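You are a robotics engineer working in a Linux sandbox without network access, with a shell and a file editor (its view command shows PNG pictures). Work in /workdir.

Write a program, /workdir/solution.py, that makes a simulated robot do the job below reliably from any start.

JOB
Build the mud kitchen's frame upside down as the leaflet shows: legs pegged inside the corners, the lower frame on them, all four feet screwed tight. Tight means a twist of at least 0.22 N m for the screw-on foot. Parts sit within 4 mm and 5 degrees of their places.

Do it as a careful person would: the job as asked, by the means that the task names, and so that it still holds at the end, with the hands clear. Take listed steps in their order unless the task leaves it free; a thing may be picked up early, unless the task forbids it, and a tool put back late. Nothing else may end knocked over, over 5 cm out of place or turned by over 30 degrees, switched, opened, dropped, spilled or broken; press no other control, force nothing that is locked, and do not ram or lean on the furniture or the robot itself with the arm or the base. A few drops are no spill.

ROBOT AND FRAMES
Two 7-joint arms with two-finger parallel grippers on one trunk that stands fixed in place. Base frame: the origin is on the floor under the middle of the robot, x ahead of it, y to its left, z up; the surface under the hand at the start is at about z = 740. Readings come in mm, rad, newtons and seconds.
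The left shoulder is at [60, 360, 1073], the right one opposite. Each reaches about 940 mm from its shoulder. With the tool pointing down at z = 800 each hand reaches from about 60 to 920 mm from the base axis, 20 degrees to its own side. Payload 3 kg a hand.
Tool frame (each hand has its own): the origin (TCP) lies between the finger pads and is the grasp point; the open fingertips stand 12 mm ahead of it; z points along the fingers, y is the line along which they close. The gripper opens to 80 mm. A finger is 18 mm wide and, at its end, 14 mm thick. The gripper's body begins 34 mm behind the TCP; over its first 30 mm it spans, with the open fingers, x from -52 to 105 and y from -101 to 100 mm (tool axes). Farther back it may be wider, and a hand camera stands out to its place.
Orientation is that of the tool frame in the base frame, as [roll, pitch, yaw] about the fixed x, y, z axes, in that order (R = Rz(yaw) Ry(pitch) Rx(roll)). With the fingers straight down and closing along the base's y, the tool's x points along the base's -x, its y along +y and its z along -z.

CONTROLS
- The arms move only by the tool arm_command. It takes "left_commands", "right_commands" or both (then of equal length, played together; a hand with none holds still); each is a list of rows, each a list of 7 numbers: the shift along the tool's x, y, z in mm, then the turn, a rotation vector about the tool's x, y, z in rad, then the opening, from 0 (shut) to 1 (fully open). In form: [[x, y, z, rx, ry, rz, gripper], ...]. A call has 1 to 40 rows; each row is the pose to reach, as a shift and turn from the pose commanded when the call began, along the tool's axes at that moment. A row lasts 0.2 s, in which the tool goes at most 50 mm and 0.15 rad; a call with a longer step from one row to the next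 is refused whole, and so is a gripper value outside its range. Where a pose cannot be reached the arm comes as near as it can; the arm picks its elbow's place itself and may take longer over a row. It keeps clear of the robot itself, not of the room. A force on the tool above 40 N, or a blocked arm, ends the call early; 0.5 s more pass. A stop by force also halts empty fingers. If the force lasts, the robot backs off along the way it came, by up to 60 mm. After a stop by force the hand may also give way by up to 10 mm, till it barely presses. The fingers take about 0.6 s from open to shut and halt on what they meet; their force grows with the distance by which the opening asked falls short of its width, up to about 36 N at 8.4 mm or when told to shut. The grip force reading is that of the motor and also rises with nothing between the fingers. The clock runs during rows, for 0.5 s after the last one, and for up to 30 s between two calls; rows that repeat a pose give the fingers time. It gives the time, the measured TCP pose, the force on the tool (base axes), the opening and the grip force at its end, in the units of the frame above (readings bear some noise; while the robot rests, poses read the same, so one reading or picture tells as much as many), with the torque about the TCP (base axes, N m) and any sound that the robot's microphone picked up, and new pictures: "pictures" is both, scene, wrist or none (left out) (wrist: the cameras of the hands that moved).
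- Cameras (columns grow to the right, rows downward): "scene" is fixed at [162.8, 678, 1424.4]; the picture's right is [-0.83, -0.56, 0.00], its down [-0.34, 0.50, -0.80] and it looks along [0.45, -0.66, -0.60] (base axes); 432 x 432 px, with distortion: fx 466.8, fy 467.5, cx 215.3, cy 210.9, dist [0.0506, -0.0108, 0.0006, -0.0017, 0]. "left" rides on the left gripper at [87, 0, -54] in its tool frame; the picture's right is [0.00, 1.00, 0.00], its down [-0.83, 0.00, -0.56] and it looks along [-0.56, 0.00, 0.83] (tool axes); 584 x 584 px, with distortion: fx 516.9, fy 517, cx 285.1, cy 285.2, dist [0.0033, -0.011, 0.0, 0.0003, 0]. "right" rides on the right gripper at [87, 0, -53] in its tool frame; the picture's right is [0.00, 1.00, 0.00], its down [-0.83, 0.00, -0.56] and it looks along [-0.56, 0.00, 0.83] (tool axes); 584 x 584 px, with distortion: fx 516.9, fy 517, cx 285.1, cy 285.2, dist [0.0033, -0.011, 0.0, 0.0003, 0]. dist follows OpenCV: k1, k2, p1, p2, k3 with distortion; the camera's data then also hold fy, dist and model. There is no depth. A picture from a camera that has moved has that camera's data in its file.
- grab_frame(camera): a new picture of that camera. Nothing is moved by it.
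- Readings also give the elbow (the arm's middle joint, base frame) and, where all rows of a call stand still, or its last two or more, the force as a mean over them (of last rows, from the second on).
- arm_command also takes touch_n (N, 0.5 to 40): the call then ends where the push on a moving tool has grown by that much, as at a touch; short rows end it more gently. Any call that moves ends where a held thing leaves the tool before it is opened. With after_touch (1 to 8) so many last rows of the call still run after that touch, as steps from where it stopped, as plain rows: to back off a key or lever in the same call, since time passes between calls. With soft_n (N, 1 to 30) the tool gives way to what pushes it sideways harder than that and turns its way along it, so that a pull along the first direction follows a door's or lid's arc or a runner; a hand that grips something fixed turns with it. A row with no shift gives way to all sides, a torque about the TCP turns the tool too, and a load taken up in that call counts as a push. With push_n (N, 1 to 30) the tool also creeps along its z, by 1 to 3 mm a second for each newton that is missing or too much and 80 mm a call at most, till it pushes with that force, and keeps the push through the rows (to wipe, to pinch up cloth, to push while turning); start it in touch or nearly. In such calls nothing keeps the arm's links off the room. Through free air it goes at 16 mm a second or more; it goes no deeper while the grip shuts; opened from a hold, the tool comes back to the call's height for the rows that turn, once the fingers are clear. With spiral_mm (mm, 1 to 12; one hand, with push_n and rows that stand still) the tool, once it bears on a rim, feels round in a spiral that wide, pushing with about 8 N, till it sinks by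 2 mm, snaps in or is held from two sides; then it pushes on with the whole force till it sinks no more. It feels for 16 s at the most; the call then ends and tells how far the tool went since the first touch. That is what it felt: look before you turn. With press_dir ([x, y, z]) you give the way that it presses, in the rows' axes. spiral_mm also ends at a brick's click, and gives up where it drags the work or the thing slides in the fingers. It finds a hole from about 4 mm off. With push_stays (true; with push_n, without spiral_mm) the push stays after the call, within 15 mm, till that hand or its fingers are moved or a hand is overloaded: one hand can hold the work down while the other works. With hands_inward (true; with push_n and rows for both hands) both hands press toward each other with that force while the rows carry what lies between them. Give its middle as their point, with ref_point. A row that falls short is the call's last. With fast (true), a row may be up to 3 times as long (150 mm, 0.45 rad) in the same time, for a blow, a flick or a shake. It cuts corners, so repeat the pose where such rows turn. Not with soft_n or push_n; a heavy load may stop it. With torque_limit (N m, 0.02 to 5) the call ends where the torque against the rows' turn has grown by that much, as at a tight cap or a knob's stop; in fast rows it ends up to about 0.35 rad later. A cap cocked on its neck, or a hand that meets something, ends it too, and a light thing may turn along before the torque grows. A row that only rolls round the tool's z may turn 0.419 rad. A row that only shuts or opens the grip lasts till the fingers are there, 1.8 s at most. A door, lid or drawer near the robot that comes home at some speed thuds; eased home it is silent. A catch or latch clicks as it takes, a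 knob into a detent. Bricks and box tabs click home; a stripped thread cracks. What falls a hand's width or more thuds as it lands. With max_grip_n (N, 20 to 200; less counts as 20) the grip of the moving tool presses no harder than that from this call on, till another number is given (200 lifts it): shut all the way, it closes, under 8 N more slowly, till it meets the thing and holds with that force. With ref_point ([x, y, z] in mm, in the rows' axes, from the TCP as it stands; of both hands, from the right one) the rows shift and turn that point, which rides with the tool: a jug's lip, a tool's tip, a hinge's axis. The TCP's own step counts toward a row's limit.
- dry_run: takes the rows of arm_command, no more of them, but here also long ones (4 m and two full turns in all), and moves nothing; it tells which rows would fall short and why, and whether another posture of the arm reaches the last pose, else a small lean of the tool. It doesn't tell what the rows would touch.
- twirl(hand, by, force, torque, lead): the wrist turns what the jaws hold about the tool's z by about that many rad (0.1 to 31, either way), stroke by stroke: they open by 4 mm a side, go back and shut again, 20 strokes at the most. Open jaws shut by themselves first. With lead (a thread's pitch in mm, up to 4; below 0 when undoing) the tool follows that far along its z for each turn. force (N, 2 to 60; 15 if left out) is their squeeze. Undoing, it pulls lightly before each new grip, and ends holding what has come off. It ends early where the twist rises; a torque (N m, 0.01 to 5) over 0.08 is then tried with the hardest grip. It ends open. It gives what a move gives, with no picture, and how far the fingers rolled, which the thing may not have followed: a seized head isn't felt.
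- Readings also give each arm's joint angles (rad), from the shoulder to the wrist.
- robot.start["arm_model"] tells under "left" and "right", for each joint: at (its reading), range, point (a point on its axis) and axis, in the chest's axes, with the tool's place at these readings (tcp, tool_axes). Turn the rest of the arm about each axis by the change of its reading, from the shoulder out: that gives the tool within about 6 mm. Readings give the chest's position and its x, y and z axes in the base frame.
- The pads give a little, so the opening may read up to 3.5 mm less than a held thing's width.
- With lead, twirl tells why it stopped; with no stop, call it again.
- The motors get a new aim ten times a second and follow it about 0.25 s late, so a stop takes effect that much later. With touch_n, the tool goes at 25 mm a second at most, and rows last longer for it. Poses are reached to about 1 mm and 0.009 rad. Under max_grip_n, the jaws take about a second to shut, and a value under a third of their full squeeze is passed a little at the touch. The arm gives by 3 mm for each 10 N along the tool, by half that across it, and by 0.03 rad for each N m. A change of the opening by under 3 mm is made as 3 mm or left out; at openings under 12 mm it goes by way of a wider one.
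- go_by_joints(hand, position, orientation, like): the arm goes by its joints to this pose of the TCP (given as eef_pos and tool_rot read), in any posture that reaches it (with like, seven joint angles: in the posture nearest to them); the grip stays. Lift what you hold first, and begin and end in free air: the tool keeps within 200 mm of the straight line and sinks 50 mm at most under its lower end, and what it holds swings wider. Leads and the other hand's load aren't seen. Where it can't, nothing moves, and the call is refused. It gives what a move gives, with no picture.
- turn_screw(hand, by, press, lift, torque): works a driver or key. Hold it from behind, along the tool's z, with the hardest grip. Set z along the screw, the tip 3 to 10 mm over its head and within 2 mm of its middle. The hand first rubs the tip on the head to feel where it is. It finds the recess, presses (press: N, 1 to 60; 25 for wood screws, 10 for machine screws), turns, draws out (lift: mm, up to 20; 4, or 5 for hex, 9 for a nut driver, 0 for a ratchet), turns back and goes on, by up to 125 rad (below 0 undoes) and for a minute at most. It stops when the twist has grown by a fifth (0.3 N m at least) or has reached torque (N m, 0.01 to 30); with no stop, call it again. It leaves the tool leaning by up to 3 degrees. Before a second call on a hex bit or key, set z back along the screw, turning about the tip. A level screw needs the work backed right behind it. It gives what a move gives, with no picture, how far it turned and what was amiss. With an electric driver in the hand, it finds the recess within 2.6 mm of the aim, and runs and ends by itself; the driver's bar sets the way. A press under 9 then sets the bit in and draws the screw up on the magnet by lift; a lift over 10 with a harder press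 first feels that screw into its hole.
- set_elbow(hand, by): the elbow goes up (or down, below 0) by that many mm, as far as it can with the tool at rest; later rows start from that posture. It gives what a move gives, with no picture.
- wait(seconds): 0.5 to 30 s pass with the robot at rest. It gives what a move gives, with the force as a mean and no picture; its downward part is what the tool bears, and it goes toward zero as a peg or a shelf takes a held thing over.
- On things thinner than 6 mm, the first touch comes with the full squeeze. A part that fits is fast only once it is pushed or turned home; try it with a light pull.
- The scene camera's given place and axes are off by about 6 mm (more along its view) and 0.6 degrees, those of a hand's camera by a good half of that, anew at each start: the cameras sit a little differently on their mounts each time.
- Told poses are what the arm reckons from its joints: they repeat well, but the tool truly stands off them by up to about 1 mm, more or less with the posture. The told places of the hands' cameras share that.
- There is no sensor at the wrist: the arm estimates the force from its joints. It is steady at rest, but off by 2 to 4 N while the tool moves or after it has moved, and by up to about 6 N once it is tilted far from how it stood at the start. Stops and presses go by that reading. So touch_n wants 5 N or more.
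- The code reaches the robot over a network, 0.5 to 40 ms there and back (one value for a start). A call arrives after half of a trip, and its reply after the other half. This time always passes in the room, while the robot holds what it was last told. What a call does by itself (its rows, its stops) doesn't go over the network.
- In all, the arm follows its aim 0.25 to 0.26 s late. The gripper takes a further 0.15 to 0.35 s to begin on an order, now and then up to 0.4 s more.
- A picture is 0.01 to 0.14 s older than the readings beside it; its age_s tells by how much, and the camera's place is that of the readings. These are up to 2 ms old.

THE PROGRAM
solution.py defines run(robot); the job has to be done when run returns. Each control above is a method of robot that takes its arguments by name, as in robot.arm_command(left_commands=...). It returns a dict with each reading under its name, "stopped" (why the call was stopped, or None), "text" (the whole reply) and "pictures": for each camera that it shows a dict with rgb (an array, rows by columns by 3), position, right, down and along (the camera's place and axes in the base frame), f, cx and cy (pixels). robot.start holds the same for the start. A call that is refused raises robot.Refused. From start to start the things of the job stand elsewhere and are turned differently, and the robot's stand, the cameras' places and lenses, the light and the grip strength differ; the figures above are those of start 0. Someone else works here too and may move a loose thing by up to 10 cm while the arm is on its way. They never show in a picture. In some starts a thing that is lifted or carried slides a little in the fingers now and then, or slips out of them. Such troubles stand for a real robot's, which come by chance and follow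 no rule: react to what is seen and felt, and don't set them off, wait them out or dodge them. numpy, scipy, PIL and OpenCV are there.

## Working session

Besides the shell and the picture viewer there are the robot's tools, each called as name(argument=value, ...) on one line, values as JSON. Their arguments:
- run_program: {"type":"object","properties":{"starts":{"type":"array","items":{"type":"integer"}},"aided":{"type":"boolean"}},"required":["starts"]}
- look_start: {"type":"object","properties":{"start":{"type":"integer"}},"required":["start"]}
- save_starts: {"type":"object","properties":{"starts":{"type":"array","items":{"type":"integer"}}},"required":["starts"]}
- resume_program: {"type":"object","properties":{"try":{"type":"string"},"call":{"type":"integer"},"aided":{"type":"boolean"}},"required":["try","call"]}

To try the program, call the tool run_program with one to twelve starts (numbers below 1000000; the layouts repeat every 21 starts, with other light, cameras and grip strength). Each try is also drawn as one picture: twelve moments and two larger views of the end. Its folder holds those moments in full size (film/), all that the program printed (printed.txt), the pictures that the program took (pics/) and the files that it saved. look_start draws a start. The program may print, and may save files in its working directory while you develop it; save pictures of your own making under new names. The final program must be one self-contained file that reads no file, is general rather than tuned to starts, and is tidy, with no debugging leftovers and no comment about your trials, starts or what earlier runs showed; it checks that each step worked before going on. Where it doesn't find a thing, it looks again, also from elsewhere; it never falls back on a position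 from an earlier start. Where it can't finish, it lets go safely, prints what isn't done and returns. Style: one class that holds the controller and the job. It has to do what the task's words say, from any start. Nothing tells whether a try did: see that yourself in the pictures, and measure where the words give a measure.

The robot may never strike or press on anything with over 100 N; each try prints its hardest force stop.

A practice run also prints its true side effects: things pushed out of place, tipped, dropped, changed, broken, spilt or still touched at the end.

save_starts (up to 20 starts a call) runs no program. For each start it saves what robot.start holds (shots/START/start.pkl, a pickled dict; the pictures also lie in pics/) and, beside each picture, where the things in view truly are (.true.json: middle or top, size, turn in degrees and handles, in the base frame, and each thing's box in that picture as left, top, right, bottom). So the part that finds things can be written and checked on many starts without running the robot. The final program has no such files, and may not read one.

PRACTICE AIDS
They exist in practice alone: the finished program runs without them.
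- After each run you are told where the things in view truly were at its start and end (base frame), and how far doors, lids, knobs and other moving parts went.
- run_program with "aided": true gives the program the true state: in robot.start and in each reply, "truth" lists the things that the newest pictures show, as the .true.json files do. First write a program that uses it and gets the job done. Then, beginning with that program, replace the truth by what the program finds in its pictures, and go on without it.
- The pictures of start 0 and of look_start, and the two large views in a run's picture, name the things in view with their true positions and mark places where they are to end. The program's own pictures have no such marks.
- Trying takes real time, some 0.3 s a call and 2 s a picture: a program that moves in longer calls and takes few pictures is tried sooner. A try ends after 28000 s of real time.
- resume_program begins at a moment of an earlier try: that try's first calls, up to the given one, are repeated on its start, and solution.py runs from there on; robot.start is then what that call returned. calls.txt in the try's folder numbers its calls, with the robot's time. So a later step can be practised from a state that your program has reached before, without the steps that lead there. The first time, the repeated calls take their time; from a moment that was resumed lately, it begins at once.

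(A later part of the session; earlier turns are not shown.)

```bash
cd /workdir && cat src/60_job.py
```

```text
    # ---------------------------------------------------------------- fitting the parts

    def see_frame(self, view):
        """Measures the frame's place anew, if the view shows the frame."""
        seated = [seat.part for seat in self.seats if seat.part]
        held = [part for part in self.held.values() if part]
        others, (p, R) = seated + held + self.loose('leg'), (self.frame.p, self.frame.R)
        if len(self.visible_edges(view, self.frame, others)[0]) < 4:
            return
        for reaches, play in ((8, 5, 3, 2), 3), ((24, 16, 10, 6, 3, 2), 10):
            self.frame.p, self.frame.R = p, R
            self.fit([self.frame], [view], [[play, play, 0.1, 0.0005, 0.0005, play / 300]], reaches, others)
            self.settle()
            if self.frame.quality > 0.6:
                return
        moved = np.linalg.norm(self.frame.p - p) + 180 * np.linalg.norm(turn_of(R.T @ self.frame.R))
        if self.frame.quality < 0.45 or moved > 6:
            raise Setback("the frame isn't where it was")

    def turn_at(self, hand, seat, rises=(0, 60)):
        """Of the turns in which the held part fills its seat, the one that suits the arm best; in the frame's axes."""
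        def comfort(R):
            poses = [self.tool_for(hand, *pose_in(self.frame, seat.p + rise * Z, R)) for rise in rises]
            postures = [self.posture(hand, *pose) for pose in poses]
            return min(min(posture.slack, 30) - abs(posture.twist) for posture in postures)
        return max(seat.R @ seat.alike, key=comfort)

    def fit_leg(self, hand, seat):
        """Leans the leg, feels its low corner into a corner of the socket, and stands it up on the way down."""
        leg, R = self.held[hand], self.turn_at(hand, seat)

        def leaning(corner, lean, inset, height):
            tilt = turn(np.cross(Z, corner) * lean * DEG)
            low = seat.p * (1, 1, 0) + corner * (15.5 - inset) + (FRAME_TOP + height) * Z
            return pose_in(self.frame, low - tilt @ corner * 15, tilt @ R)

        def comfort(corner):
            p, facing = self.tool_for(hand, *leaning(corner, 12, 4.5, 22))
            return min(self.posture(hand, p, facing).slack, 60) + min(self.room(hand, p[None], facing[None])[0], 15)

        def straighten(corner):
            self.check_load(hand)
            self.carry(hand, [leaning(corner, 0, 0.5, leg.p[2] - TABLE - FRAME_TOP + 1)], 4, touch_n=12)

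        for corner in sorted((np.array([x, y, 0]) for x in (1, -1) for y in (1, -1)), key=comfort, reverse=True)[:3]:
            self.see_frame(self.bring(hand, *leaning(corner, 12, 4.5, 22)))
            self.carry(hand, [leaning(corner, 12, 4.5, 4)], 20)
            steps = (12, 4.5, -3.3), (12, -5, -3.3), (12, -5, -7), (8, -4, -9), (4, -3, -12), (0, -1, -18)
            stopped = self.carry(hand, [leaning(corner, *step) for step in steps], 4, touch_n=12)
            for _ in range(3):
                if stopped:
                    straighten(corner)
                stopped = self.carry(hand, [leaning(corner, 0, 0.5, -59)], 5, touch_n=8)
                if leg.p[2] < TABLE + FRAME_FLOOR + 4:
                    self.let_go(hand, 70)
                    return
                if leg.p[2] > TABLE + FRAME_TOP - 8:
                    break
            straighten(corner)
            self.shift(hand, (TABLE + FRAME_TOP + 22 - leg.p[2]) * Z, step=10)
        raise Setback("the leg doesn't go into its socket")

    def fit_peg(self, hand, seat):
        """Feels the peg's tip into its hole, slides it most of the way in and lets go."""
        peg, inward = self.held[hand], seat.R[:, 0]

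        def out_by(gap, up=0.0, side=0.0):
            return pose_in(self.frame, seat.p - gap * inward + (0, side, up), seat.R)

        def gap():
            return (out_by(0)[0] - peg.p) @ self.frame.R @ inward

        for offset in PEG_PROBES:
            self.see_frame(self.bring(hand, *out_by(PEG_SHAFT + 16, up=70)))
            self.carry(hand, [out_by(PEG_SHAFT + 16, *offset)], 30)
            self.carry(hand, [out_by(PEG_SHAFT + 5, *offset)], 10)
            self.carry(hand, [out_by(PEG_SHAFT - 10, *offset)], 3, touch_n=6)
            self.see_frame(self.check_load(hand))
            if peg.R[:, 0] @ self.frame.R @ inward < np.cos(7 * DEG):
                raise Setback('the peg has turned in the fingers')
            if gap() < PEG_SHAFT - 5:
                break
            self.carry(hand, [out_by(PEG_SHAFT + 16, *offset)], 10)
        else:
            raise Setback("the peg doesn't find its hole")
        for _ in range(3):
            if not self.carry(hand, [out_by(13)], 4, touch_n=6):
                break
        self.set_jaws(hand, GRASPS['peg'].opening)
        self.held[hand] = None
        self.shift(hand, self.frame.R @ inward * -42, step=20)

    def push_peg(self, hand, seat):
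        """Pushes the peg home with the shut fingers."""
        inward, R = self.frame.R @ seat.R[:, 0], self.frame.R @ seat.R @ aim(0, 20 * DEG)
        home = pose_in(self.frame, seat.p + 8 * Z, seat.R)[0] - (PEG_HEAD + 13) * inward
        self.opening[hand] = 0
        self.go(hand, home - 45 * inward, R)
        self.move(hand, home - 18 * inward, R, step=6)
        self.move(hand, home + 3 * inward, R, step=3, touch_n=15)
        self.shift(hand, -30 * inward, step=15)

    def fit_rail(self, hand, seat):
        """Sets the rail, sloping a little, first on the stud under the camera and then on the far one."""
        rail, half = self.held[hand], RAIL_HALF[seat.kind] - 15
        middle, level = pose_in(self.frame, seat.p, self.turn_at(hand, seat))
        end = np.sign(rail.in_hand[1][0, 0])
        near, far = (np.array([side * end * half, 0, -9 * (seat.kind == 'long rail')]) for side in (1, -1))
        sloping = level @ turn(Y * end * 10 / (2 * half))

        def set_on(hole, point):
            return point - sloping @ hole, sloping

        def engages(hole, tip):
            self.carry(hand, [set_on(hole, tip + 4 * Z)], 10)
            miss = (tip - rail.p - rail.R @ hole) * (1, 1, 0)
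            if np.linalg.norm(miss) > 0.6:
                self.shift(hand, miss)
            self.shift(hand, (tip - rail.p - rail.R @ hole - 7 * Z) * Z, step=3, touch_n=6)
            self.check_load(hand)
            return (rail.p + rail.R @ hole - tip)[2] < -3.5

        tip = middle + level @ (end * half, 0, FRAME_FLOOR + LEG_TIP - RAIL_LEVEL)
        for probe in PROBES[[0, 0, 1, 2, 3, 4]]:
            tip = self.stud_tip(self.bring(hand, *set_on(near, tip + level @ (end * 22, 30, 22))), tip)
            self.carry(hand, [set_on(near, tip + 12 * Z)], 20)
            if engages(near, tip + level @ probe):
                break
            self.shift(hand, 25 * Z, step=10)
        else:
            raise Setback(f"the {rail.kind} doesn't find the first stud")
        if not any(engages(far, tip + level @ (probe - 2 * end * half * X)) for probe in PROBES):
            raise Setback(f"the {rail.kind} doesn't find the second stud")
        self.carry(hand, [(rail.p - 4 * Z, level)], 4, touch_n=7)
        height = self.tool(hand)[0][2] + middle[2] - rail.p[2] - 1
        if not any(self.rub_down(hand, seat, height, reach) for reach in (1.8, 3.5, 5.5)):
            raise Setback(f"the {rail.kind} doesn't go all the way down")
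        self.let_go(hand)

    def rub_down(self, hand, seat, height, reach):
        """Presses a rail down, working its shoulders past the other rails' edges. Tells whether it got that low."""
        start = self.tool(hand)[0]
        along, outward = self.frame.R @ seat.R[:, 0], self.frame.R @ unit(seat.p * (1, 1, 0))
        for side in (0, 1, -1, 0) if seat.kind == 'short rail' else (0, 0):
            place = (start + reach * side * along + abs(side) * outward)[:2]
            self.move(hand, np.r_[place, max(height, self.tool(hand)[0][2] - 2)], step=2)
            self.move(hand, np.r_[place, height], step=3, touch_n=7)
        return self.tool(hand)[0][2] < height + 3

    def fit_foot(self, hand, seat):
        """Turns the foot onto its stud till a light pull shows that the thread has it, and runs it well down."""
        foot = self.held[hand]
        tip = pose_in(self.frame, seat.p * (1, 1, 0) + (FRAME_FLOOR + LEG_TIP) * Z, seat.R)[0]
        facing = self.upright(hand, tip + 15 * Z, self.twist_range(hand)[0] + 0.8)[1]
        R = turn(Z * heading(facing @ foot.in_hand[1][:, 0]))

        def catches(point):
            self.carry(hand, [(point + 12 * Z, turn(Z * heading(foot.R[:, 0])))], 25)
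            self.wind_back(hand)
            wound = turn(Z * heading(foot.R[:, 0]))
            self.carry(hand, [(point + 3 * Z, wound)], 10)
            unloaded = self.force(hand)
            self.carry(hand, [(point - 12 * Z, wound)], 2, touch_n=5)
            self.shift(hand, -1.2 * Z)
            self.roll(hand, STROKE, THREAD_PITCH)
            if self.resists_pull(hand, unloaded):
                return True
            self.wind_back(hand)
            return False

        for probes in PROBES[:1], PROBES[:5], PROBES:
            tip = self.stud_tip(self.bring(hand, tip + 22 * Z - 45 * facing[:, 0], R), tip)
            if any(catches(tip + facing @ probe) for probe in probes):
                break
            self.shift(hand, 20 * Z, step=10)
        else:
            raise Setback("the foot doesn't catch on its stud")
        self.held[hand], seat.part = None, foot
        for _ in range(5):
            self.set_jaws(hand, 45)
            self.wind_back(hand)
            self.grip_foot(hand, 20)
            self.roll(hand, STROKE, THREAD_PITCH)
        self.set_jaws(hand, 45)

    def resists_pull(self, hand, unloaded):
        """Pulls lightly upward, and tells whether what the hand holds stays behind. If so, it eases off again."""
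        low = self.tool(hand)[0][2]
        for pull in (9, 3, 3, 3):
            self.shift(hand, pull * Z, step=3)
            if (unloaded - self.force(hand))[2] > 6:
                self.shift(hand, -7.5 * Z, step=3)
                return True
            if self.tool(hand)[0][2] > low + 10:
                break
        return False

    def grip_foot(self, hand, force):
        self.set_jaws(hand, 0, max_grip_n=force)
        if abs(self.width(hand) - GRASPS['foot'].widths[0]) > 4:
            raise Setback("the foot isn't on its stud")

    def twist(self, hand):
        """Turns the tool a short step in the tightening direction, and returns the twist that it then bears."""
        self.roll(hand, 0.04)
        return self.now[hand + '_ft_torque'][2]

    def snug(self, hand):
        """Turns the foot with the hardest grip, and returns the highest twist that it bore for some steps on end."""
        self.set_jaws(hand, 50)
        self.wind_back(hand)
        idle = np.mean([self.twist(hand) for _ in range(5)])
        self.grip_foot(hand, 200)
        readings, borne = [self.twist(hand) for _ in range(3)], 0.0
        while len(readings) < 18 and borne < FOOT_TWIST + 0.12:
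            readings.append(self.twist(hand))
            borne = max(borne, np.mean(readings[-4:]) - idle)
        self.set_jaws(hand, 50)
        return borne

    def tighten(self, hand, seat):
        """Turns the foot on till it is measured to bear the twist asked for, and lifts the hand off."""
        p = pose_in(self.frame, seat.p + 16 * Z, seat.R)[0]
        if np.linalg.norm(self.tool(hand)[0] - p) > 20:
            p = p + self.inspect(hand, seat) * (1, 1, 0)
            self.opening[hand] = 50
            self.go(hand, *self.upright(hand, p + 40 * Z, 0))
            self.move(hand, p, step=8, touch_n=10)
        for _ in range(3):
            self.wind_back(hand)
            self.grip_foot(hand, 200)
            self.take(self.robot.twirl(hand=hand, by=12.0, lead=THREAD_PITCH, force=20, torque=FOOT_TWIST))
            if tight := self.snug(hand) > FOOT_TWIST:
                break
        self.shift(hand, 50 * Z, step=25)
        if not tight:
            raise Setback("the foot doesn't get tight")

    def inspect(self, hand, seat):
        """Looks at a fitted part, and returns how far it is off its place."""
        p, R = pose_in(self.frame, seat.p, seat.R)
        self.opening[hand] = 80
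        target = p + (120 if seat.kind == 'leg' else 0) * Z
        view = self.look_at(hand, target, 280, (-30, -20) if seat.kind == 'peg' else (0, -15, 10))
        self.see_frame(view)
        p, R = pose_in(self.frame, seat.p, seat.R)
        outs = (0, 6, 13, 25) if seat.kind == 'peg' else (0,)
        tries = [Record(kind=seat.kind, p=p - out * R[:, 0], R=R) for out in outs]
        for tried in tries:
            self.fit([tried], [view], [[3, 3, 3, 0.02, 0.02, 0.02]], (8, 5, 3, 2),
                     [part for part in self.parts if part is not seat.part])
        best = max(tries, key=lambda tried: tried.quality)
        if best.quality < LEAST_QUALITY[seat.kind]:
            raise Setback(f"the {seat.kind} isn't in its place")
        return best.p - p

    def finish(self, seat):
        """Brings a part that sits in its seat all the way home, and checks that it is."""
        seat.tries += 1
        if seat.kind == 'peg':
            self.push_peg(seat.hand, seat)
        if seat.kind == 'foot':
            self.tighten(seat.hand, seat)
        offset = self.inspect(seat.hand, seat)
        seat.done = seat.kind != 'peg' or offset @ self.frame.R @ seat.R[:, 0] > -2.2

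    # ---------------------------------------------------------------- the job

    def next_righting(self, kind):
        """How to deal with a fallen part that is of this kind or in the frame's way; None if there is nothing to do."""
        fallen = [part for part in self.loose(kind) + self.in_the_way(self.work_pose) if self.astray(part)]
        pairs = self.outlook() if fallen else []
        return first_of(self.retrieval(pair.part, pair.hands) for pair in pairs if pair.part in fallen)

    def fit_next(self, kind):
        pairs = self.pairings(kind, self.frame)
        if not pairs:
            raise Setback(f'a {kind} is missing')
        ready = [pair for pair in pairs if pair.way]
        if not ready:
            plan = (first_of(self.parking(pair.part, pair.hands) for pair in pairs)
                    or first_of(self.retrieval(pair.part, pair.hands) for pair in pairs))
            if not plan:
                raise Setback(f'no {kind} can be taken')
            self.relocate(plan)
            return
        pair = max(ready, key=lambda pair: pair.part.p[0] if kind == 'leg' else pair.way.ease)
        hand, seat = pair.way.hand, pair.seat
        if 'rail' in kind:
            middle = pose_in(self.frame, seat.p, seat.R)[0]
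            self.see_frame(self.look_at(hand, middle, 300, (-10, -25, 5)))
        self.pick(pair.part, pair.way)
        seat.hand, seat.tries = hand, 0
        {'leg': self.fit_leg, 'peg': self.fit_peg, 'foot': self.fit_foot}.get(kind, self.fit_rail)(hand, seat)
        seat.part = pair.part
        self.settle()

    def next_step(self):
        """Does what comes next. Tells whether there was anything left to do."""
        unfinished = [seat for seat in self.seats if seat.part and not seat.done and seat.tries < MOST_TRIES]
        kinds = [kind for kind in ORDER if self.open_seats(kind)]
        if unfinished:
            self.finish(unfinished[0])
        elif not kinds:
            return False
        elif plan := self.next_righting(kinds[0]):
            self.relocate(plan)
        elif not self.sited:
            self.choose_work_pose()
        elif plan := kinds[0] == 'leg' and self.next_clearing():
            self.relocate(plan)
        elif self.work_pose is not self.frame:
            raise Setback("the frame's way can't be cleared")
        else:
            self.fit_next(kinds[0])
        return True
```

```bash
cd /workdir && for s in 73 80 85; do echo "=== $s"; ls runs/044_start$s; grep -n -i "setback\|TWIST\|STATE" runs/044_start$s/log.txt | cut -c1-200 | head -80; done
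```

```text
=== 73
calls.txt
film
film.png
log.txt
pics
printed.txt
s0034.pkl
s0049.pkl
s0064.pkl
s0080.pkl
s0096.pkl
s0112.pkl
s0127.pkl
s0134.pkl
s0172.pkl
s0187.pkl
s0189.pkl
s0196.pkl
s0233.pkl
s0248.pkl
s0250.pkl
s0266.pkl
s0268.pkl
s0283.pkl
s0285.pkl
s0302.pkl
s0308.pkl
s0326.pkl
s0332.pkl
s0350.pkl
s0356.pkl
s0382.pkl
s0388.pkl
s0415.pkl
s0417.pkl
s0448.pkl
s0450.pkl
s0496.pkl
s0539.pkl
s0570.pkl
s0572.pkl
s0619.pkl
s0621.pkl
s0662.pkl
s0689.pkl
s0729.pkl
s0748.pkl
s0787.pkl
s0810.pkl
s0851.pkl
s0870.pkl
s0904.pkl
solution.py
v0004.pkl
v0006.pkl
v0008.pkl
v0010.pkl
v0012.pkl
v0014.pkl
v0016.pkl
v0018.pkl
v0020.pkl
v0022.pkl
v0024.pkl
v0026.pkl
v0028.pkl
v0030.pkl
v0032.pkl
v0034.pkl
v0036.pkl
v0042.pkl
v0044.pkl
v0049.pkl
v0051.pkl
v0057.pkl
v0059.pkl
v0064.pkl
v0067.pkl
v0073.pkl
v0075.pkl
v0080.pkl
v0083.pkl
v0089.pkl
v0091.pkl
v0096.pkl
v0099.pkl
v0105.pkl
v0107.pkl
v0112.pkl
v0114.pkl
v0120.pkl
v0122.pkl
v0127.pkl
v0129.pkl
v0141.pkl
v0143.pkl
v0145.pkl
v0147.pkl
v0149.pkl
v0151.pkl
v0153.pkl
v0155.pkl
v0158.pkl
v0160.pkl
v0162.pkl
v0164.pkl
v0166.pkl
v0168.pkl
v0170.pkl
v0172.pkl
v0174.pkl
v0180.pkl
v0182.pkl
v0189.pkl
v0191.pkl
v0202.pkl
v0204.pkl
v0206.pkl
v0208.pkl
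v0210.pkl
v0212.pkl
v0214.pkl
v0216.pkl
v0218.pkl
v0220.pkl
v0222.pkl
v0224.pkl
v0226.pkl
v0228.pkl
v0230.pkl
v0232.pkl
v0235.pkl
v0241.pkl
v0243.pkl
v0250.pkl
v0253.pkl
v0259.pkl
v0261.pkl
v0268.pkl
v0270.pkl
v0276.pkl
v0278.pkl
v0285.pkl
v0287.pkl
v0293.pkl
v0295.pkl
v0299.pkl
v0308.pkl
v0311.pkl
v0317.pkl
v0319.pkl
v0323.pkl
v0332.pkl
v0335.pkl
v0341.pkl
v0343.pkl
v0347.pkl
v0356.pkl
v0360.pkl
v0366.pkl
v0368.pkl
v0372.pkl
v0375.pkl
v0379.pkl
v0388.pkl
v0390.pkl
v0392.pkl
v0398.pkl
v0400.pkl
v0404.pkl
v0408.pkl
v0417.pkl
v0421.pkl
v0424.pkl
v0430.pkl
v0432.pkl
v0437.pkl
v0441.pkl
v0450.pkl
v0453.pkl
v0455.pkl
v0461.pkl
v0463.pkl
v0467.pkl
v0471.pkl
v0503.pkl
v0509.pkl
v0511.pkl
v0513.pkl
v0515.pkl
v0517.pkl
v0519.pkl
v0521.pkl
v0523.pkl
v0525.pkl
v0527.pkl
v0529.pkl
v0531.pkl
v0533.pkl
v0535.pkl
v0537.pkl
v0539.pkl
v0541.pkl
v0543.pkl
v0549.pkl
v0552.pkl
v0556.pkl
v0559.pkl
v0572.pkl
v0575.pkl
v0577.pkl
v0583.pkl
v0585.pkl
v0590.pkl
v0593.pkl
v0597.pkl
v0600.pkl
v0621.pkl
v0624.pkl
v0630.pkl
v0633.pkl
v0689.pkl
v0692.pkl
v0698.pkl
v0700.pkl
v0748.pkl
v0750.pkl
v0756.pkl
v0758.pkl
v0810.pkl
v0813.pkl
v0819.pkl
v0822.pkl
v0870.pkl
v0874.pkl
v0876.pkl
v0878.pkl
v0880.pkl
v0882.pkl
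v0884.pkl
v0886.pkl
v0888.pkl
v0890.pkl
v0892.pkl
v0894.pkl
v0896.pkl
v0898.pkl
v0900.pkl
v0902.pkl
v0904.pkl
51:STATE 34
56:STATE 34
81:STATE 49
106:STATE 64
132:STATE 80
158:STATE 96
184:STATE 112
209:STATE 127
219:SETBACK 134 the leg isn't between the fingers as it should be fit_next>pick>pick>check_load>check_grip
220:STATE 134
275:STATE 172
280:STATE 172
303:STATE 187
309:STATE 189
319:SETBACK 196 the leg isn't between the fingers as it should be fit_next>pick>pick>check_load>check_grip
320:STATE 196
373:STATE 233
396:STATE 248
402:STATE 250
426:STATE 266
432:STATE 268
455:STATE 283
461:STATE 285
489:STATE 302
502:STATE 308
531:STATE 326
544:STATE 332
573:STATE 350
586:STATE 356
629:STATE 382
642:STATE 388
683:STATE 415
689:STATE 417
734:STATE 448
740:STATE 450
802:SETBACK 496 the short rail doesn't go all the way down fit_next>fit_rail
803:STATE 496
855:STATE 539
900:STATE 570
906:STATE 572
972:STATE 619
978:STATE 621
1027:STATE 662
1030: #665 998s tighten<finish r n0 p[487.3, -298.6, 953.6] F[-0.6, 0.1, 1.4] w50.5 q[ 0.1 -0.2  0.   2.6  0.   0.7 -1.3] {'by': 12.0, 'lead': 1.25, 'force': 20, 'torque': 0.3} 6.178 STOP the twist at
1033: #668 1001s roll<twist r n1 p[487.3, -298.5, 953.6] F[-0.5, 1.5, 1.7] w50.5 q[ 0.3 -0.2 -0.2  2.6 -0.   0.7 -3.4]    
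1035: #669 1002s roll<twist r n1 p[487.2, -298.4, 953.6] F[0.2, -0.4, 0.5] w50.5 q[ 0.3 -0.2 -0.2  2.6 -0.   0.7 -3.4]    
1037: #670 1003s roll<twist r n1 p[487.2, -298.4, 953.6] F[0.2, 0.8, 0.5] w50.5 q[ 0.3 -0.2 -0.2  2.6 -0.   0.7 -3.3]    
1039: #671 1004s roll<twist r n1 p[487.2, -298.4, 953.5] F[-0.1, 0.5, 0.3] w50.5 q[ 0.3 -0.2 -0.2  2.6 -0.   0.7 -3.3]    
1041: #672 1004s roll<twist r n1 p[487.2, -298.4, 953.5] F[-0.1, 1.0, 0.0] w50.5 q[ 0.3 -0.2 -0.2  2.6 -0.   0.7 -3.3]    
1044: #674 1007s roll<twist r n1 p[487.2, -298.9, 953.5] F[1.0, 0.6, -0.1] w32.4 q[ 0.3 -0.2 -0.2  2.6 -0.   0.7 -3.2]    
1046: #675 1007s roll<twist r n1 p[487.2, -298.8, 953.5] F[-0.1, 1.0, -0.7] w32.4 q[ 0.3 -0.2 -0.1  2.6 -0.   0.7 -3.2]    
1048: #676 1008s roll<twist r n1 p[487.2, -298.8, 953.5] F[0.0, 0.2, 0.7] w32.4 q[ 0.3 -0.2 -0.1  2.6 -0.   0.7 -3.2]    
1050: #677 1009s roll<twist r n1 p[487.2, -298.8, 953.4] F[-1.2, 0.9, 0.5] w32.4 q[ 0.3 -0.2 -0.1  2.6 -0.   0.7 -3.1]    
1052: #678 1009s roll<twist r n1 p[487.2, -298.8, 953.4] F[-0.1, 0.6, -0.2] w32.4 q[ 0.3 -0.2 -0.1  2.6 -0.   0.7 -3.1]    
1054: #679 1010s roll<twist r n1 p[487.2, -298.8, 953.4] F[0.7, 0.7, 1.2] w32.4 q[ 0.3 -0.2 -0.1  2.6 -0.   0.7 -3. ]    
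1056: #680 1011s roll<twist r n1 p[487.2, -298.8, 953.4] F[1.2, 0.4, 0.9] w32.4 q[ 0.3 -0.2 -0.1  2.6 -0.   0.7 -3. ]    
1058: #681 1012s roll<twist r n1 p[487.2, -298.7, 953.4] F[-0.4, 0.6, -0.1] w32.4 q[ 0.3 -0.2 -0.1  2.6 -0.   0.7 -3. ]    
1060: #682 1012s roll<twist r n1 p[487.2, -298.7, 953.4] F[-0.2, 1.1, 0.5] w32.4 q[ 0.3 -0.2 -0.1  2.6 -0.   0.7 -2.9]    
1062: #683 1013s roll<twist r n1 p[487.2, -298.7, 953.4] F[-1.0, 1.5, 0.4] w32.4 q[ 0.3 -0.2 -0.1  2.6 -0.   0.7 -2.9]    
1064: #684 1014s roll<twist r n1 p[487.2, -298.7, 953.4] F[0.9, 1.5, 0.3] w32.4 q[ 0.3 -0.2 -0.1  2.6 -0.   0.7 -2.9]    
1066: #685 1014s roll<twist r n1 p[487.2, -298.7, 953.4] F[-0.8, 0.3, -0.1] w32.4 q[ 0.3 -0.2 -0.1  2.6 -0.   0.7 -2.8]    
1069:TWIST 0.44
1076:STATE 689
1124:STATE 729
1127: #732 1126s tighten<finish l n0 p[662.9, -0.8, 953.0] F[-1.2, -0.8, 0.6] w50.8 q[ 0.4  0.6  0.2  1.5 -0.1  1.  -0.4] {'by': 12.0, 'lead': 1.25, 'force': 20, 'torque': 0.3} 6.178 STOP the twist at
1130: #735 1130s roll<twist l n1 p[663.1, -1.1, 952.7] F[-0.6, -0.5, 2.4] w50.8 q[ 0.7  0.6 -0.2  1.5  0.1  1.   1.8]    
1132: #736 1130s roll<twist l n1 p[663.3, -0.9, 952.8] F[-2.0, 0.3, 1.5] w50.8 q[ 0.7  0.6 -0.1  1.5  0.1  1.   1.7]    
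1134: #737 1131s roll<twist l n1 p[663.2, -0.9, 952.8] F[-0.9, 0.1, 1.6] w50.8 q[ 0.7  0.6 -0.1  1.5  0.1  1.   1.7]    
1136: #738 1132s roll<twist l n1 p[663.1, -1.2, 952.9] F[-2.1, -0.7, 1.0] w50.8 q[ 0.6  0.6 -0.1  1.5  0.1  1.   1.6]    
1138: #739 1132s roll<twist l n1 p[662.9, -1.6, 952.7] F[-1.4, -0.2, 1.2] w50.8 q[ 0.6  0.6 -0.1  1.5  0.1  1.   1.6]    
1141: #741 1135s roll<twist l n1 p[662.8, -1.4, 952.8] F[-2.1, -0.7, 1.1] w32.3 q[ 0.6  0.6 -0.1  1.5  0.1  1.   1.6]    
1143: #742 1136s roll<twist l n1 p[662.8, -1.4, 952.8] F[-2.5, 0.0, 1.3] w32.3 q[ 0.6  0.6 -0.1  1.5  0.1  1.   1.5]    
1145: #743 1136s roll<twist l n1 p[662.8, -1.4, 952.8] F[-1.7, -0.2, 1.7] w32.3 q[ 0.6  0.6 -0.1  1.5  0.1  1.   1.5]    
1147: #744 1137s roll<twist l n1 p[662.8, -1.3, 952.8] F[-2.0, 2.0, 1.1] w32.3 q[ 0.6  0.6 -0.1  1.5  0.1  1.   1.5]    
1150:TWIST 0.42
1157:STATE 748
1204:STATE 787
1207: #790 1251s tighten<finish l n0 p[486.5, -1.2, 952.2] F[-1.8, -0.1, 2.1] w51.4 q[ 0.4  0.2  0.4  2.2 -0.1  0.8 -0.9] {'by': 12.0, 'lead': 1.25, 'force': 20, 'torque': 0.3} 6.632 STOP the twist at
1210: #793 1254s roll<twist l n1 p[486.7, -0.7, 952.2] F[-1.9, -0.8, 0.9] w51.4 q[ 0.6  0.2  0.1  2.2 -0.   0.8  1.8]    
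1212: #794 1255s roll<twist l n1 p[486.7, -0.7, 952.2] F[-1.7, -0.5, 1.8] w51.4 q[ 0.6  0.2  0.1  2.2 -0.   0.8  1.8]    
=== 80
calls.txt
film
film.png
log.txt
pics
printed.txt
s0034.pkl
s0049.pkl
s0064.pkl
s0080.pkl
s0096.pkl
s0111.pkl
s0113.pkl
s0129.pkl
s0131.pkl
s0146.pkl
s0148.pkl
s0164.pkl
s0166.pkl
s0183.pkl
s0189.pkl
s0206.pkl
s0212.pkl
s0216.pkl
s0252.pkl
s0269.pkl
s0275.pkl
s0292.pkl
s0298.pkl
s0326.pkl
s0328.pkl
s0357.pkl
s0359.pkl
s0398.pkl
s0400.pkl
s0433.pkl
s0435.pkl
s0475.pkl
s0496.pkl
s0537.pkl
s0558.pkl
s0598.pkl
s0617.pkl
s0624.pkl
s0660.pkl
s0665.pkl
s0701.pkl
s0706.pkl
s0742.pkl
s0781.pkl
s0807.pkl
s0841.pkl
solution.py
v0004.pkl
v0006.pkl
v0008.pkl
v0010.pkl
v0012.pkl
v0014.pkl
v0016.pkl
v0018.pkl
v0020.pkl
v0022.pkl
v0024.pkl
v0026.pkl
v0028.pkl
v0030.pkl
v0032.pkl
v0034.pkl
v0036.pkl
v0042.pkl
v0044.pkl
v0049.pkl
v0051.pkl
v0057.pkl
v0059.pkl
v0064.pkl
v0067.pkl
v0073.pkl
v0075.pkl
v0080.pkl
v0083.pkl
v0089.pkl
v0091.pkl
v0096.pkl
v0098.pkl
v0104.pkl
v0106.pkl
v0113.pkl
v0116.pkl
v0122.pkl
v0124.pkl
v0131.pkl
v0133.pkl
v0139.pkl
v0141.pkl
v0148.pkl
v0151.pkl
v0157.pkl
v0159.pkl
v0166.pkl
v0168.pkl
v0174.pkl
v0176.pkl
v0180.pkl
v0189.pkl
v0191.pkl
v0197.pkl
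v0199.pkl
v0203.pkl
v0212.pkl
v0216.pkl
v0222.pkl
v0224.pkl
v0226.pkl
v0228.pkl
v0230.pkl
v0232.pkl
v0234.pkl
v0236.pkl
v0238.pkl
v0240.pkl
v0242.pkl
v0244.pkl
v0246.pkl
v0248.pkl
v0250.pkl
v0252.pkl
v0254.pkl
v0260.pkl
v0262.pkl
v0266.pkl
v0275.pkl
v0277.pkl
v0283.pkl
v0285.pkl
v0289.pkl
v0298.pkl
v0302.pkl
v0304.pkl
v0310.pkl
v0312.pkl
v0316.pkl
v0319.pkl
v0328.pkl
v0331.pkl
v0333.pkl
v0339.pkl
v0341.pkl
v0346.pkl
v0350.pkl
v0359.pkl
v0362.pkl
v0364.pkl
v0370.pkl
v0372.pkl
v0376.pkl
v0379.pkl
v0400.pkl
v0403.pkl
v0405.pkl
v0411.pkl
v0413.pkl
v0418.pkl
v0422.pkl
v0435.pkl
v0438.pkl
v0444.pkl
v0446.pkl
v0496.pkl
v0499.pkl
v0505.pkl
v0508.pkl
v0558.pkl
v0561.pkl
v0567.pkl
v0569.pkl
v0617.pkl
v0621.pkl
v0630.pkl
v0632.pkl
v0634.pkl
v0636.pkl
v0638.pkl
v0640.pkl
v0642.pkl
v0644.pkl
v0646.pkl
v0648.pkl
v0650.pkl
v0652.pkl
v0654.pkl
v0656.pkl
v0658.pkl
v0660.pkl
v0662.pkl
v0671.pkl
v0673.pkl
v0675.pkl
v0677.pkl
v0679.pkl
v0681.pkl
v0683.pkl
v0685.pkl
v0687.pkl
v0689.pkl
v0691.pkl
v0693.pkl
v0695.pkl
v0697.pkl
v0699.pkl
v0701.pkl
v0703.pkl
v0712.pkl
v0714.pkl
v0716.pkl
v0718.pkl
v0720.pkl
v0722.pkl
v0724.pkl
v0726.pkl
v0728.pkl
v0730.pkl
v0732.pkl
v0734.pkl
v0736.pkl
v0738.pkl
v0740.pkl
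v0742.pkl
v0744.pkl
v0750.pkl
v0752.pkl
v0807.pkl
v0810.pkl
v0812.pkl
v0814.pkl
v0816.pkl
v0818.pkl
v0820.pkl
v0822.pkl
v0824.pkl
v0826.pkl
v0828.pkl
v0830.pkl
v0832.pkl
v0834.pkl
v0836.pkl
v0838.pkl
v0840.pkl
51:STATE 34
56:STATE 34
81:STATE 49
106:STATE 64
132:STATE 80
158:STATE 96
181:STATE 111
187:STATE 113
211:STATE 129
217:STATE 131
240:STATE 146
246:STATE 148
270:STATE 164
276:STATE 166
304:STATE 183
317:STATE 189
345:STATE 206
358:STATE 212
365:SETBACK 216 the peg isn't where it was fit_next>pick>pick>recheck
366:STATE 216
413:STATE 252
441:STATE 269
454:STATE 275
482:STATE 292
495:STATE 298
537:STATE 326
543:STATE 328
586:STATE 357
592:STATE 359
646:STATE 398
652:STATE 400
699:STATE 433
705:STATE 435
753:STATE 475
756: #478 711s tighten<finish l n0 p[673.1, 128.9, 951.6] F[0.2, 1.8, 0.7] w50.7 q[ 0.3  0.4  0.   1.8 -0.   0.9 -0.3] {'by': 12.0, 'lead': 1.25, 'force': 20, 'torque': 0.3} 6.178 STOP the twist at th
759: #481 714s roll<twist l n1 p[672.8, 128.2, 951.9] F[-0.6, 2.4, 0.5] w50.7 q[ 0.6  0.5 -0.3  1.8  0.2  0.9  1.8]    
761: #482 715s roll<twist l n1 p[673.2, 129.1, 952.1] F[-0.1, 0.7, 0.1] w50.7 q[ 0.6  0.5 -0.3  1.8  0.2  0.9  1.7]    
763: #483 715s roll<twist l n1 p[673.1, 128.6, 952.0] F[-1.4, 0.1, 0.5] w50.7 q[ 0.6  0.5 -0.3  1.8  0.2  0.9  1.7]    
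765: #484 716s roll<twist l n1 p[673.0, 128.2, 951.9] F[0.7, 2.3, 0.2] w50.7 q[ 0.6  0.5 -0.3  1.8  0.2  0.9  1.7]    
767: #485 717s roll<twist l n1 p[673.0, 128.1, 951.9] F[-0.1, 1.8, -0.9] w50.7 q[ 0.6  0.5 -0.3  1.8  0.2  0.9  1.6]    
770: #487 719s roll<twist l n1 p[673.3, 128.1, 951.9] F[0.5, 2.5, -0.5] w32.5 q[ 0.6  0.5 -0.3  1.8  0.1  0.9  1.6]    
772: #488 720s roll<twist l n1 p[673.3, 128.1, 951.9] F[-1.0, 1.4, 0.3] w32.5 q[ 0.6  0.5 -0.3  1.8  0.1  0.9  1.6]    
774: #489 721s roll<twist l n1 p[673.4, 128.1, 951.9] F[0.1, 1.4, -0.6] w32.5 q[ 0.6  0.5 -0.3  1.8  0.1  0.9  1.5]    
776: #490 721s roll<twist l n1 p[673.3, 128.1, 951.9] F[0.1, 2.2, 0.3] w32.5 q[ 0.6  0.5 -0.3  1.8  0.1  0.9  1.5]    
778: #491 722s roll<twist l n1 p[673.3, 128.1, 951.9] F[0.0, 2.2, 0.1] w32.5 q[ 0.6  0.5 -0.2  1.8  0.1  0.9  1.5]    
780: #492 723s roll<twist l n1 p[673.3, 128.1, 951.9] F[-1.1, 1.7, 0.1] w32.5 q[ 0.6  0.5 -0.2  1.8  0.1  0.9  1.4]    
783:TWIST 0.45
790:STATE 496
839:STATE 537
842: #540 839s tighten<finish r n0 p[771.3, -153.2, 953.6] F[1.9, -1.3, 1.3] w50.9 q[ 0.3  0.7 -0.   1.3  0.   1.1 -0.5] {'by': 12.0, 'lead': 1.25, 'force': 20, 'torque': 0.3} 6.178 STOP the twist at 
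845: #543 842s roll<twist r n1 p[771.5, -154.0, 953.6] F[2.8, 0.7, 1.5] w50.9 q[-0.1  0.8  0.5  1.3 -0.4  1.1 -3.3]    
847: #544 843s roll<twist r n1 p[771.5, -154.1, 953.6] F[1.8, -0.8, 1.7] w50.9 q[-0.   0.8  0.5  1.3 -0.4  1.1 -3.2]    
849: #545 844s roll<twist r n1 p[771.2, -153.2, 953.7] F[1.9, -0.4, 1.8] w50.9 q[-0.   0.8  0.5  1.3 -0.4  1.1 -3.2]    
851: #546 844s roll<twist r n1 p[771.3, -153.5, 953.8] F[1.7, 0.0, 0.4] w50.9 q[-0.   0.8  0.5  1.3 -0.3  1.1 -3.2]    
853: #547 845s roll<twist r n1 p[771.3, -153.6, 953.7] F[2.3, -1.3, 2.3] w50.9 q[-0.   0.8  0.5  1.3 -0.3  1.1 -3.1]    
856: #549 848s roll<twist r n1 p[771.2, -153.4, 953.8] F[0.9, -2.5, 2.1] w33.0 q[-0.   0.8  0.4  1.3 -0.3  1.1 -3.1]    
858: #550 848s roll<twist r n1 p[771.1, -153.4, 953.7] F[-0.3, -2.3, 1.6] w32.8 q[-0.   0.8  0.4  1.3 -0.3  1.1 -3.1]    
860: #551 849s roll<twist r n1 p[771.0, -153.4, 953.6] F[1.2, -1.2, 0.6] w32.6 q[-0.   0.8  0.4  1.3 -0.3  1.1 -3. ]    
862: #552 850s roll<twist r n1 p[770.8, -153.5, 953.6] F[0.5, -0.2, 1.1] w32.5 q[-0.   0.8  0.4  1.3 -0.3  1.1 -3. ]    
864: #553 851s roll<twist r n1 p[770.7, -153.5, 953.7] F[-0.1, -0.2, 1.7] w32.3 q[-0.   0.8  0.4  1.3 -0.3  1.1 -2.9]    
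866: #554 851s roll<twist r n1 p[770.4, -153.5, 953.6] F[-0.9, -1.5, 1.7] w32.3 q[-0.   0.8  0.4  1.3 -0.3  1.1 -2.9]    
869:TWIST 0.46
876:STATE 558
924:STATE 598
927: #601 964s tighten<finish r n0 p[605.0, -211.7, 953.7] F[1.3, -1.7, 0.6] w50.9 q[ 0.   0.2  0.2  2.1 -0.1  0.8 -1.6] {'by': 12.0, 'lead': 1.25, 'force': 20, 'torque': 0.3} 5.725 STOP the twist at 
930: #604 967s roll<twist r n1 p[605.0, -211.4, 954.0] F[0.5, -0.9, 1.6] w50.9 q[-0.1  0.2  0.4  2.1 -0.1  0.8 -3.4]    
932: #605 968s roll<twist r n1 p[604.7, -211.1, 954.0] F[0.0, -1.1, 0.8] w50.9 q[-0.1  0.2  0.4  2.1 -0.1  0.8 -3.4]    
934: #606 968s roll<twist r n1 p[604.7, -211.1, 954.0] F[1.8, -0.8, 0.2] w50.9 q[-0.1  0.2  0.4  2.1 -0.1  0.8 -3.3]    
936: #607 969s roll<twist r n1 p[604.8, -211.1, 954.0] F[1.2, -0.4, 1.4] w50.9 q[-0.1  0.2  0.4  2.1 -0.1  0.8 -3.3]    
938: #608 970s roll<twist r n1 p[604.8, -211.2, 954.1] F[1.3, -0.1, 2.0] w50.9 q[-0.1  0.2  0.4  2.1 -0.1  0.8 -3.3]    
941: #610 972s roll<twist r n1 p[604.8, -211.5, 954.0] F[0.8, 0.2, 1.4] w32.8 q[-0.1  0.2  0.4  2.1 -0.1  0.8 -3.2]    
943: #611 973s roll<twist r n1 p[604.9, -211.4, 953.9] F[0.4, 0.0, 1.5] w32.6 q[-0.1  0.2  0.4  2.1 -0.1  0.8 -3.2]    
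945: #612 974s roll<twist r n1 p[605.2, -211.2, 953.9] F[0.0, -0.4, 0.8] w32.5 q[-0.1  0.2  0.4  2.1 -0.1  0.8 -3.2]    
947: #613 975s roll<twist r n1 p[605.0, -211.3, 953.9] F[1.4, 1.5, 2.3] w32.3 q[-0.1  0.2  0.4  2.1 -0.1  0.8 -3.1]    
950:TWIST 0.46
957:STATE 617
967:SETBACK 624 the fingers met something on the way to the foot fit_next>pick>pick
968:STATE 624
1006:STATE 660
1014:SETBACK 665 the fingers met something on the way to the foot fit_next>pick>pick
=== 85
calls.txt
film
film.png
log.txt
pics
printed.txt
s0034.pkl
s0049.pkl
s0065.pkl
s0081.pkl
s0097.pkl
s0113.pkl
s0128.pkl
s0143.pkl
s0159.pkl
s0174.pkl
s0190.pkl
s0205.pkl
s0221.pkl
s0223.pkl
s0239.pkl
s0241.pkl
s0258.pkl
s0260.pkl
s0276.pkl
s0278.pkl
s0296.pkl
s0302.pkl
s0320.pkl
s0326.pkl
s0345.pkl
s0351.pkl
s0369.pkl
s0375.pkl
s0403.pkl
s0405.pkl
s0440.pkl
s0483.pkl
s0490.pkl
s0526.pkl
s0553.pkl
s0555.pkl
s0587.pkl
s0589.pkl
s0621.pkl
s0623.pkl
s0665.pkl
s0684.pkl
s0725.pkl
s0744.pkl
s0784.pkl
s0803.pkl
s0842.pkl
s0869.pkl
s0903.pkl
solution.py
v0004.pkl
v0006.pkl
v0008.pkl
v0010.pkl
v0012.pkl
v0014.pkl
v0016.pkl
v0018.pkl
v0020.pkl
v0022.pkl
v0024.pkl
v0026.pkl
v0028.pkl
v0030.pkl
v0032.pkl
v0034.pkl
v0036.pkl
v0042.pkl
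v0044.pkl
v0049.pkl
v0052.pkl
v0058.pkl
v0060.pkl
v0065.pkl
v0068.pkl
v0074.pkl
v0076.pkl
v0081.pkl
v0084.pkl
v0090.pkl
v0092.pkl
v0097.pkl
v0100.pkl
v0106.pkl
v0108.pkl
v0113.pkl
v0115.pkl
v0121.pkl
v0123.pkl
v0128.pkl
v0130.pkl
v0136.pkl
v0138.pkl
v0143.pkl
v0146.pkl
v0152.pkl
v0154.pkl
v0159.pkl
v0161.pkl
v0167.pkl
v0169.pkl
v0174.pkl
v0177.pkl
v0183.pkl
v0185.pkl
v0190.pkl
v0192.pkl
v0198.pkl
v0200.pkl
v0205.pkl
v0208.pkl
v0214.pkl
v0216.pkl
v0223.pkl
v0226.pkl
v0232.pkl
v0234.pkl
v0241.pkl
v0245.pkl
v0251.pkl
v0253.pkl
v0260.pkl
v0263.pkl
v0269.pkl
v0271.pkl
v0278.pkl
v0281.pkl
v0287.pkl
v0289.pkl
v0293.pkl
v0302.pkl
v0305.pkl
v0311.pkl
v0313.pkl
v0317.pkl
v0326.pkl
v0330.pkl
v0336.pkl
v0338.pkl
v0342.pkl
v0351.pkl
v0354.pkl
v0360.pkl
v0362.pkl
v0366.pkl
v0375.pkl
v0378.pkl
v0380.pkl
v0386.pkl
v0388.pkl
v0393.pkl
v0396.pkl
v0405.pkl
v0408.pkl
v0410.pkl
v0416.pkl
v0418.pkl
v0423.pkl
v0427.pkl
v0447.pkl
v0453.pkl
v0455.pkl
v0457.pkl
v0459.pkl
v0461.pkl
v0463.pkl
v0465.pkl
v0467.pkl
v0469.pkl
v0471.pkl
v0473.pkl
v0475.pkl
v0477.pkl
v0479.pkl
v0481.pkl
v0483.pkl
v0485.pkl
v0487.pkl
v0496.pkl
v0498.pkl
v0500.pkl
v0502.pkl
v0504.pkl
v0506.pkl
v0508.pkl
v0510.pkl
v0512.pkl
v0514.pkl
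v0516.pkl
v0518.pkl
v0520.pkl
v0522.pkl
v0524.pkl
v0526.pkl
v0528.pkl
v0530.pkl
v0536.pkl
v0538.pkl
v0542.pkl
v0546.pkl
v0555.pkl
v0558.pkl
v0560.pkl
v0566.pkl
v0568.pkl
v0573.pkl
v0576.pkl
v0589.pkl
v0592.pkl
v0595.pkl
v0601.pkl
v0603.pkl
v0607.pkl
v0610.pkl
v0623.pkl
v0627.pkl
v0633.pkl
v0636.pkl
v0684.pkl
v0687.pkl
v0693.pkl
v0696.pkl
v0744.pkl
v0747.pkl
v0753.pkl
v0755.pkl
v0803.pkl
v0805.pkl
v0811.pkl
v0813.pkl
v0869.pkl
v0872.pkl
v0874.pkl
v0876.pkl
v0878.pkl
v0880.pkl
v0882.pkl
v0884.pkl
v0886.pkl
v0888.pkl
v0890.pkl
v0892.pkl
v0894.pkl
v0896.pkl
v0898.pkl
v0900.pkl
v0902.pkl
51:STATE 34
56:STATE 34
81:STATE 49
107:STATE 65
133:STATE 81
159:STATE 97
185:STATE 113
210:STATE 128
235:STATE 143
261:STATE 159
286:STATE 174
312:STATE 190
337:STATE 205
361:STATE 221
367:STATE 223
391:STATE 239
397:STATE 241
422:STATE 258
428:STATE 260
452:STATE 276
458:STATE 278
487:STATE 296
500:STATE 302
529:STATE 320
542:STATE 326
572:STATE 345
585:STATE 351
614:STATE 369
627:STATE 375
669:STATE 403
675:STATE 405
726:SETBACK 440 the long rail doesn't go all the way down fit_next>fit_rail
727:STATE 440
780:STATE 483
791:SETBACK 490 the fingers met something on the way to the long rail fit_next>pick>pick
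792:STATE 490
836:STATE 526
877:STATE 553
883:STATE 555
929:STATE 587
935:STATE 589
981:STATE 621
987:STATE 623
1037:STATE 665
1040: #668 1054s tighten<finish r n0 p[606.1, -152.1, 952.5] F[1.1, 1.1, 0.6] w50.5 q[ 0.6  0.3 -0.2  2.1  0.1  0.8 -0.5] {'by': 12.0, 'lead': 1.25, 'force': 20, 'torque': 0.3} 6.807 STOP the twist at
1043: #671 1057s roll<twist r n1 p[605.8, -151.6, 952.0] F[0.4, -0.6, 0.7] w50.5 q[ 0.3  0.3  0.1  2.1 -0.   0.8 -3.4]    
1045: #672 1058s roll<twist r n1 p[605.8, -151.6, 952.0] F[0.4, 0.8, 0.7] w50.5 q[ 0.3  0.3  0.1  2.1 -0.   0.8 -3.3]    
1047: #673 1059s roll<twist r n1 p[605.8, -151.8, 952.0] F[0.1, 0.0, -0.1] w50.5 q[ 0.3  0.3  0.1  2.1 -0.   0.8 -3.3]    
1049: #674 1060s roll<twist r n1 p[605.8, -151.8, 952.3] F[0.7, 0.2, 0.1] w50.5 q[ 0.3  0.3  0.1  2.1 -0.   0.8 -3.3]    
1051: #675 1060s roll<twist r n1 p[605.7, -151.9, 952.2] F[1.2, -0.1, -0.1] w50.5 q[ 0.3  0.3  0.1  2.1 -0.   0.8 -3.2]    
1054: #677 1063s roll<twist r n1 p[605.6, -151.8, 952.2] F[0.6, -0.7, -0.1] w32.9 q[ 0.3  0.3  0.1  2.1 -0.   0.8 -3.2]    
1056: #678 1064s roll<twist r n1 p[605.6, -151.8, 952.2] F[-0.5, 0.1, 1.2] w32.9 q[ 0.3  0.2  0.1  2.1 -0.   0.8 -3.2]    
1058: #679 1064s roll<twist r n1 p[605.6, -151.8, 952.1] F[0.6, 0.2, 0.9] w32.9 q[ 0.3  0.2  0.1  2.1 -0.   0.8 -3.1]    
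1060: #680 1065s roll<twist r n1 p[605.6, -151.8, 952.1] F[-0.5, 0.1, 0.5] w32.9 q[ 0.3  0.3  0.1  2.1 -0.   0.8 -3.1]    
1063:TWIST 0.52
1070:STATE 684
1119:STATE 725
1122: #728 1179s tighten<finish r n0 p[773.5, -93.0, 953.0] F[0.0, -0.1, 1.4] w50.5 q[ 0.3  0.8  0.1  1.1 -0.   1.2 -1.3] {'by': 12.0, 'lead': 1.25, 'force': 20, 'torque': 0.3} 5.742 STOP the twist at
1125: #731 1182s roll<twist r n1 p[773.6, -93.5, 953.4] F[0.7, 0.5, 0.8] w50.5 q[ 0.1  0.9  0.4  1.1 -0.3  1.2 -3.3]    
1127: #732 1183s roll<twist r n1 p[773.6, -93.6, 953.2] F[1.0, -0.4, 0.4] w50.5 q[ 0.1  0.9  0.4  1.1 -0.3  1.2 -3.3]    
1129: #733 1184s roll<twist r n1 p[773.7, -93.7, 953.2] F[1.0, 0.6, 1.2] w50.5 q[ 0.1  0.9  0.4  1.1 -0.3  1.2 -3.3]    
1131: #734 1184s roll<twist r n1 p[773.7, -93.9, 953.1] F[0.4, 0.0, 0.4] w50.5 q[ 0.1  0.9  0.4  1.1 -0.3  1.2 -3.2]    
1133: #735 1185s roll<twist r n1 p[774.3, -92.9, 953.3] F[-0.3, 0.4, 0.2] w50.5 q[ 0.1  0.9  0.4  1.1 -0.3  1.2 -3.2]    
1136: #737 1188s roll<twist r n1 p[774.3, -93.3, 953.3] F[1.0, -0.1, -1.4] w32.9 q[ 0.1  0.9  0.4  1.1 -0.3  1.2 -3.2]    
1138: #738 1188s roll<twist r n1 p[774.3, -93.2, 953.4] F[1.0, -0.6, -0.4] w32.9 q[ 0.1  0.9  0.4  1.1 -0.3  1.2 -3.1]    
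1140: #739 1189s roll<twist r n1 p[774.2, -93.2, 953.4] F[3.2, -1.5, 0.2] w32.9 q[ 0.1  0.9  0.4  1.1 -0.3  1.2 -3.1]    
1142: #740 1190s roll<twist r n1 p[774.3, -93.3, 953.3] F[1.1, -1.1, 0.3] w32.9 q[ 0.1  0.9  0.4  1.1 -0.3  1.2 -3. ]    
1145:TWIST 0.49
1152:STATE 744
1200:STATE 784
1203: #787 1304s tighten<finish l n0 p[675.9, 188.5, 953.9] F[0.2, -1.6, 0.5] w51.8 q[ 0.1  0.4  0.2  1.8 -0.1  0.9 -1. ] {'by': 12.0, 'lead': 1.25, 'force': 20, 'torque': 0.3} 6.754 STOP the twist at
1206: #790 1308s roll<twist l n1 p[676.1, 188.7, 954.5] F[0.7, -1.2, -0.6] w48.9 q[ 0.4  0.4 -0.2  1.8  0.1  0.9  1.8]    
1208: #791 1308s roll<twist l n1 p[676.3, 188.7, 954.3] F[0.0, -0.8, -0.5] w48.9 q[ 0.4  0.4 -0.2  1.8  0.1  0.9  1.7]    
1210: #792 1309s roll<twist l n1 p[676.3, 188.5, 954.3] F[0.0, 0.8, 1.0] w48.9 q[ 0.4  0.4 -0.2  1.8  0.1  0.9  1.7]    
1212: #793 1310s roll<twist l n1 p[676.2, 188.3, 954.3] F[0.4, -1.2, 0.2] w48.9 q[ 0.4  0.4 -0.2  1.8  0.1  0.9  1.6]    
1214: #794 1311s roll<twist l n1 p[676.2, 188.2, 954.4] F[2.4, -1.6, -1.4] w48.9 q[ 0.4  0.4 -0.2  1.8  0.1  0.9  1.6]    
1217: #796 1313s roll<twist l n1 p[676.4, 188.4, 954.5] F[0.7, -1.0, 3.3] w32.9 q[ 0.4  0.4 -0.2  1.8  0.1  0.9  1.6]    
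1219: #797 1314s roll<twist l n1 p[676.4, 188.4, 954.5] F[0.6, -1.2, 1.9] w32.9 q[ 0.4  0.4 -0.2  1.8  0.1  0.9  1.5]    
1221: #798 1315s roll<twist l n1 p[676.5, 188.4, 954.5] F[1.1, -1.1, 1.8] w32.9 q[ 0.4  0.4 -0.1  1.8  0.1  0.9  1.5]    
1223: #799 1315s roll<twist l n1 p[676.5, 188.4, 954.4] F[0.4, -0.2, 2.4] w32.9 q[ 0.4  0.4 -0.1  1.8  0.1  0.9  1.5]    
```

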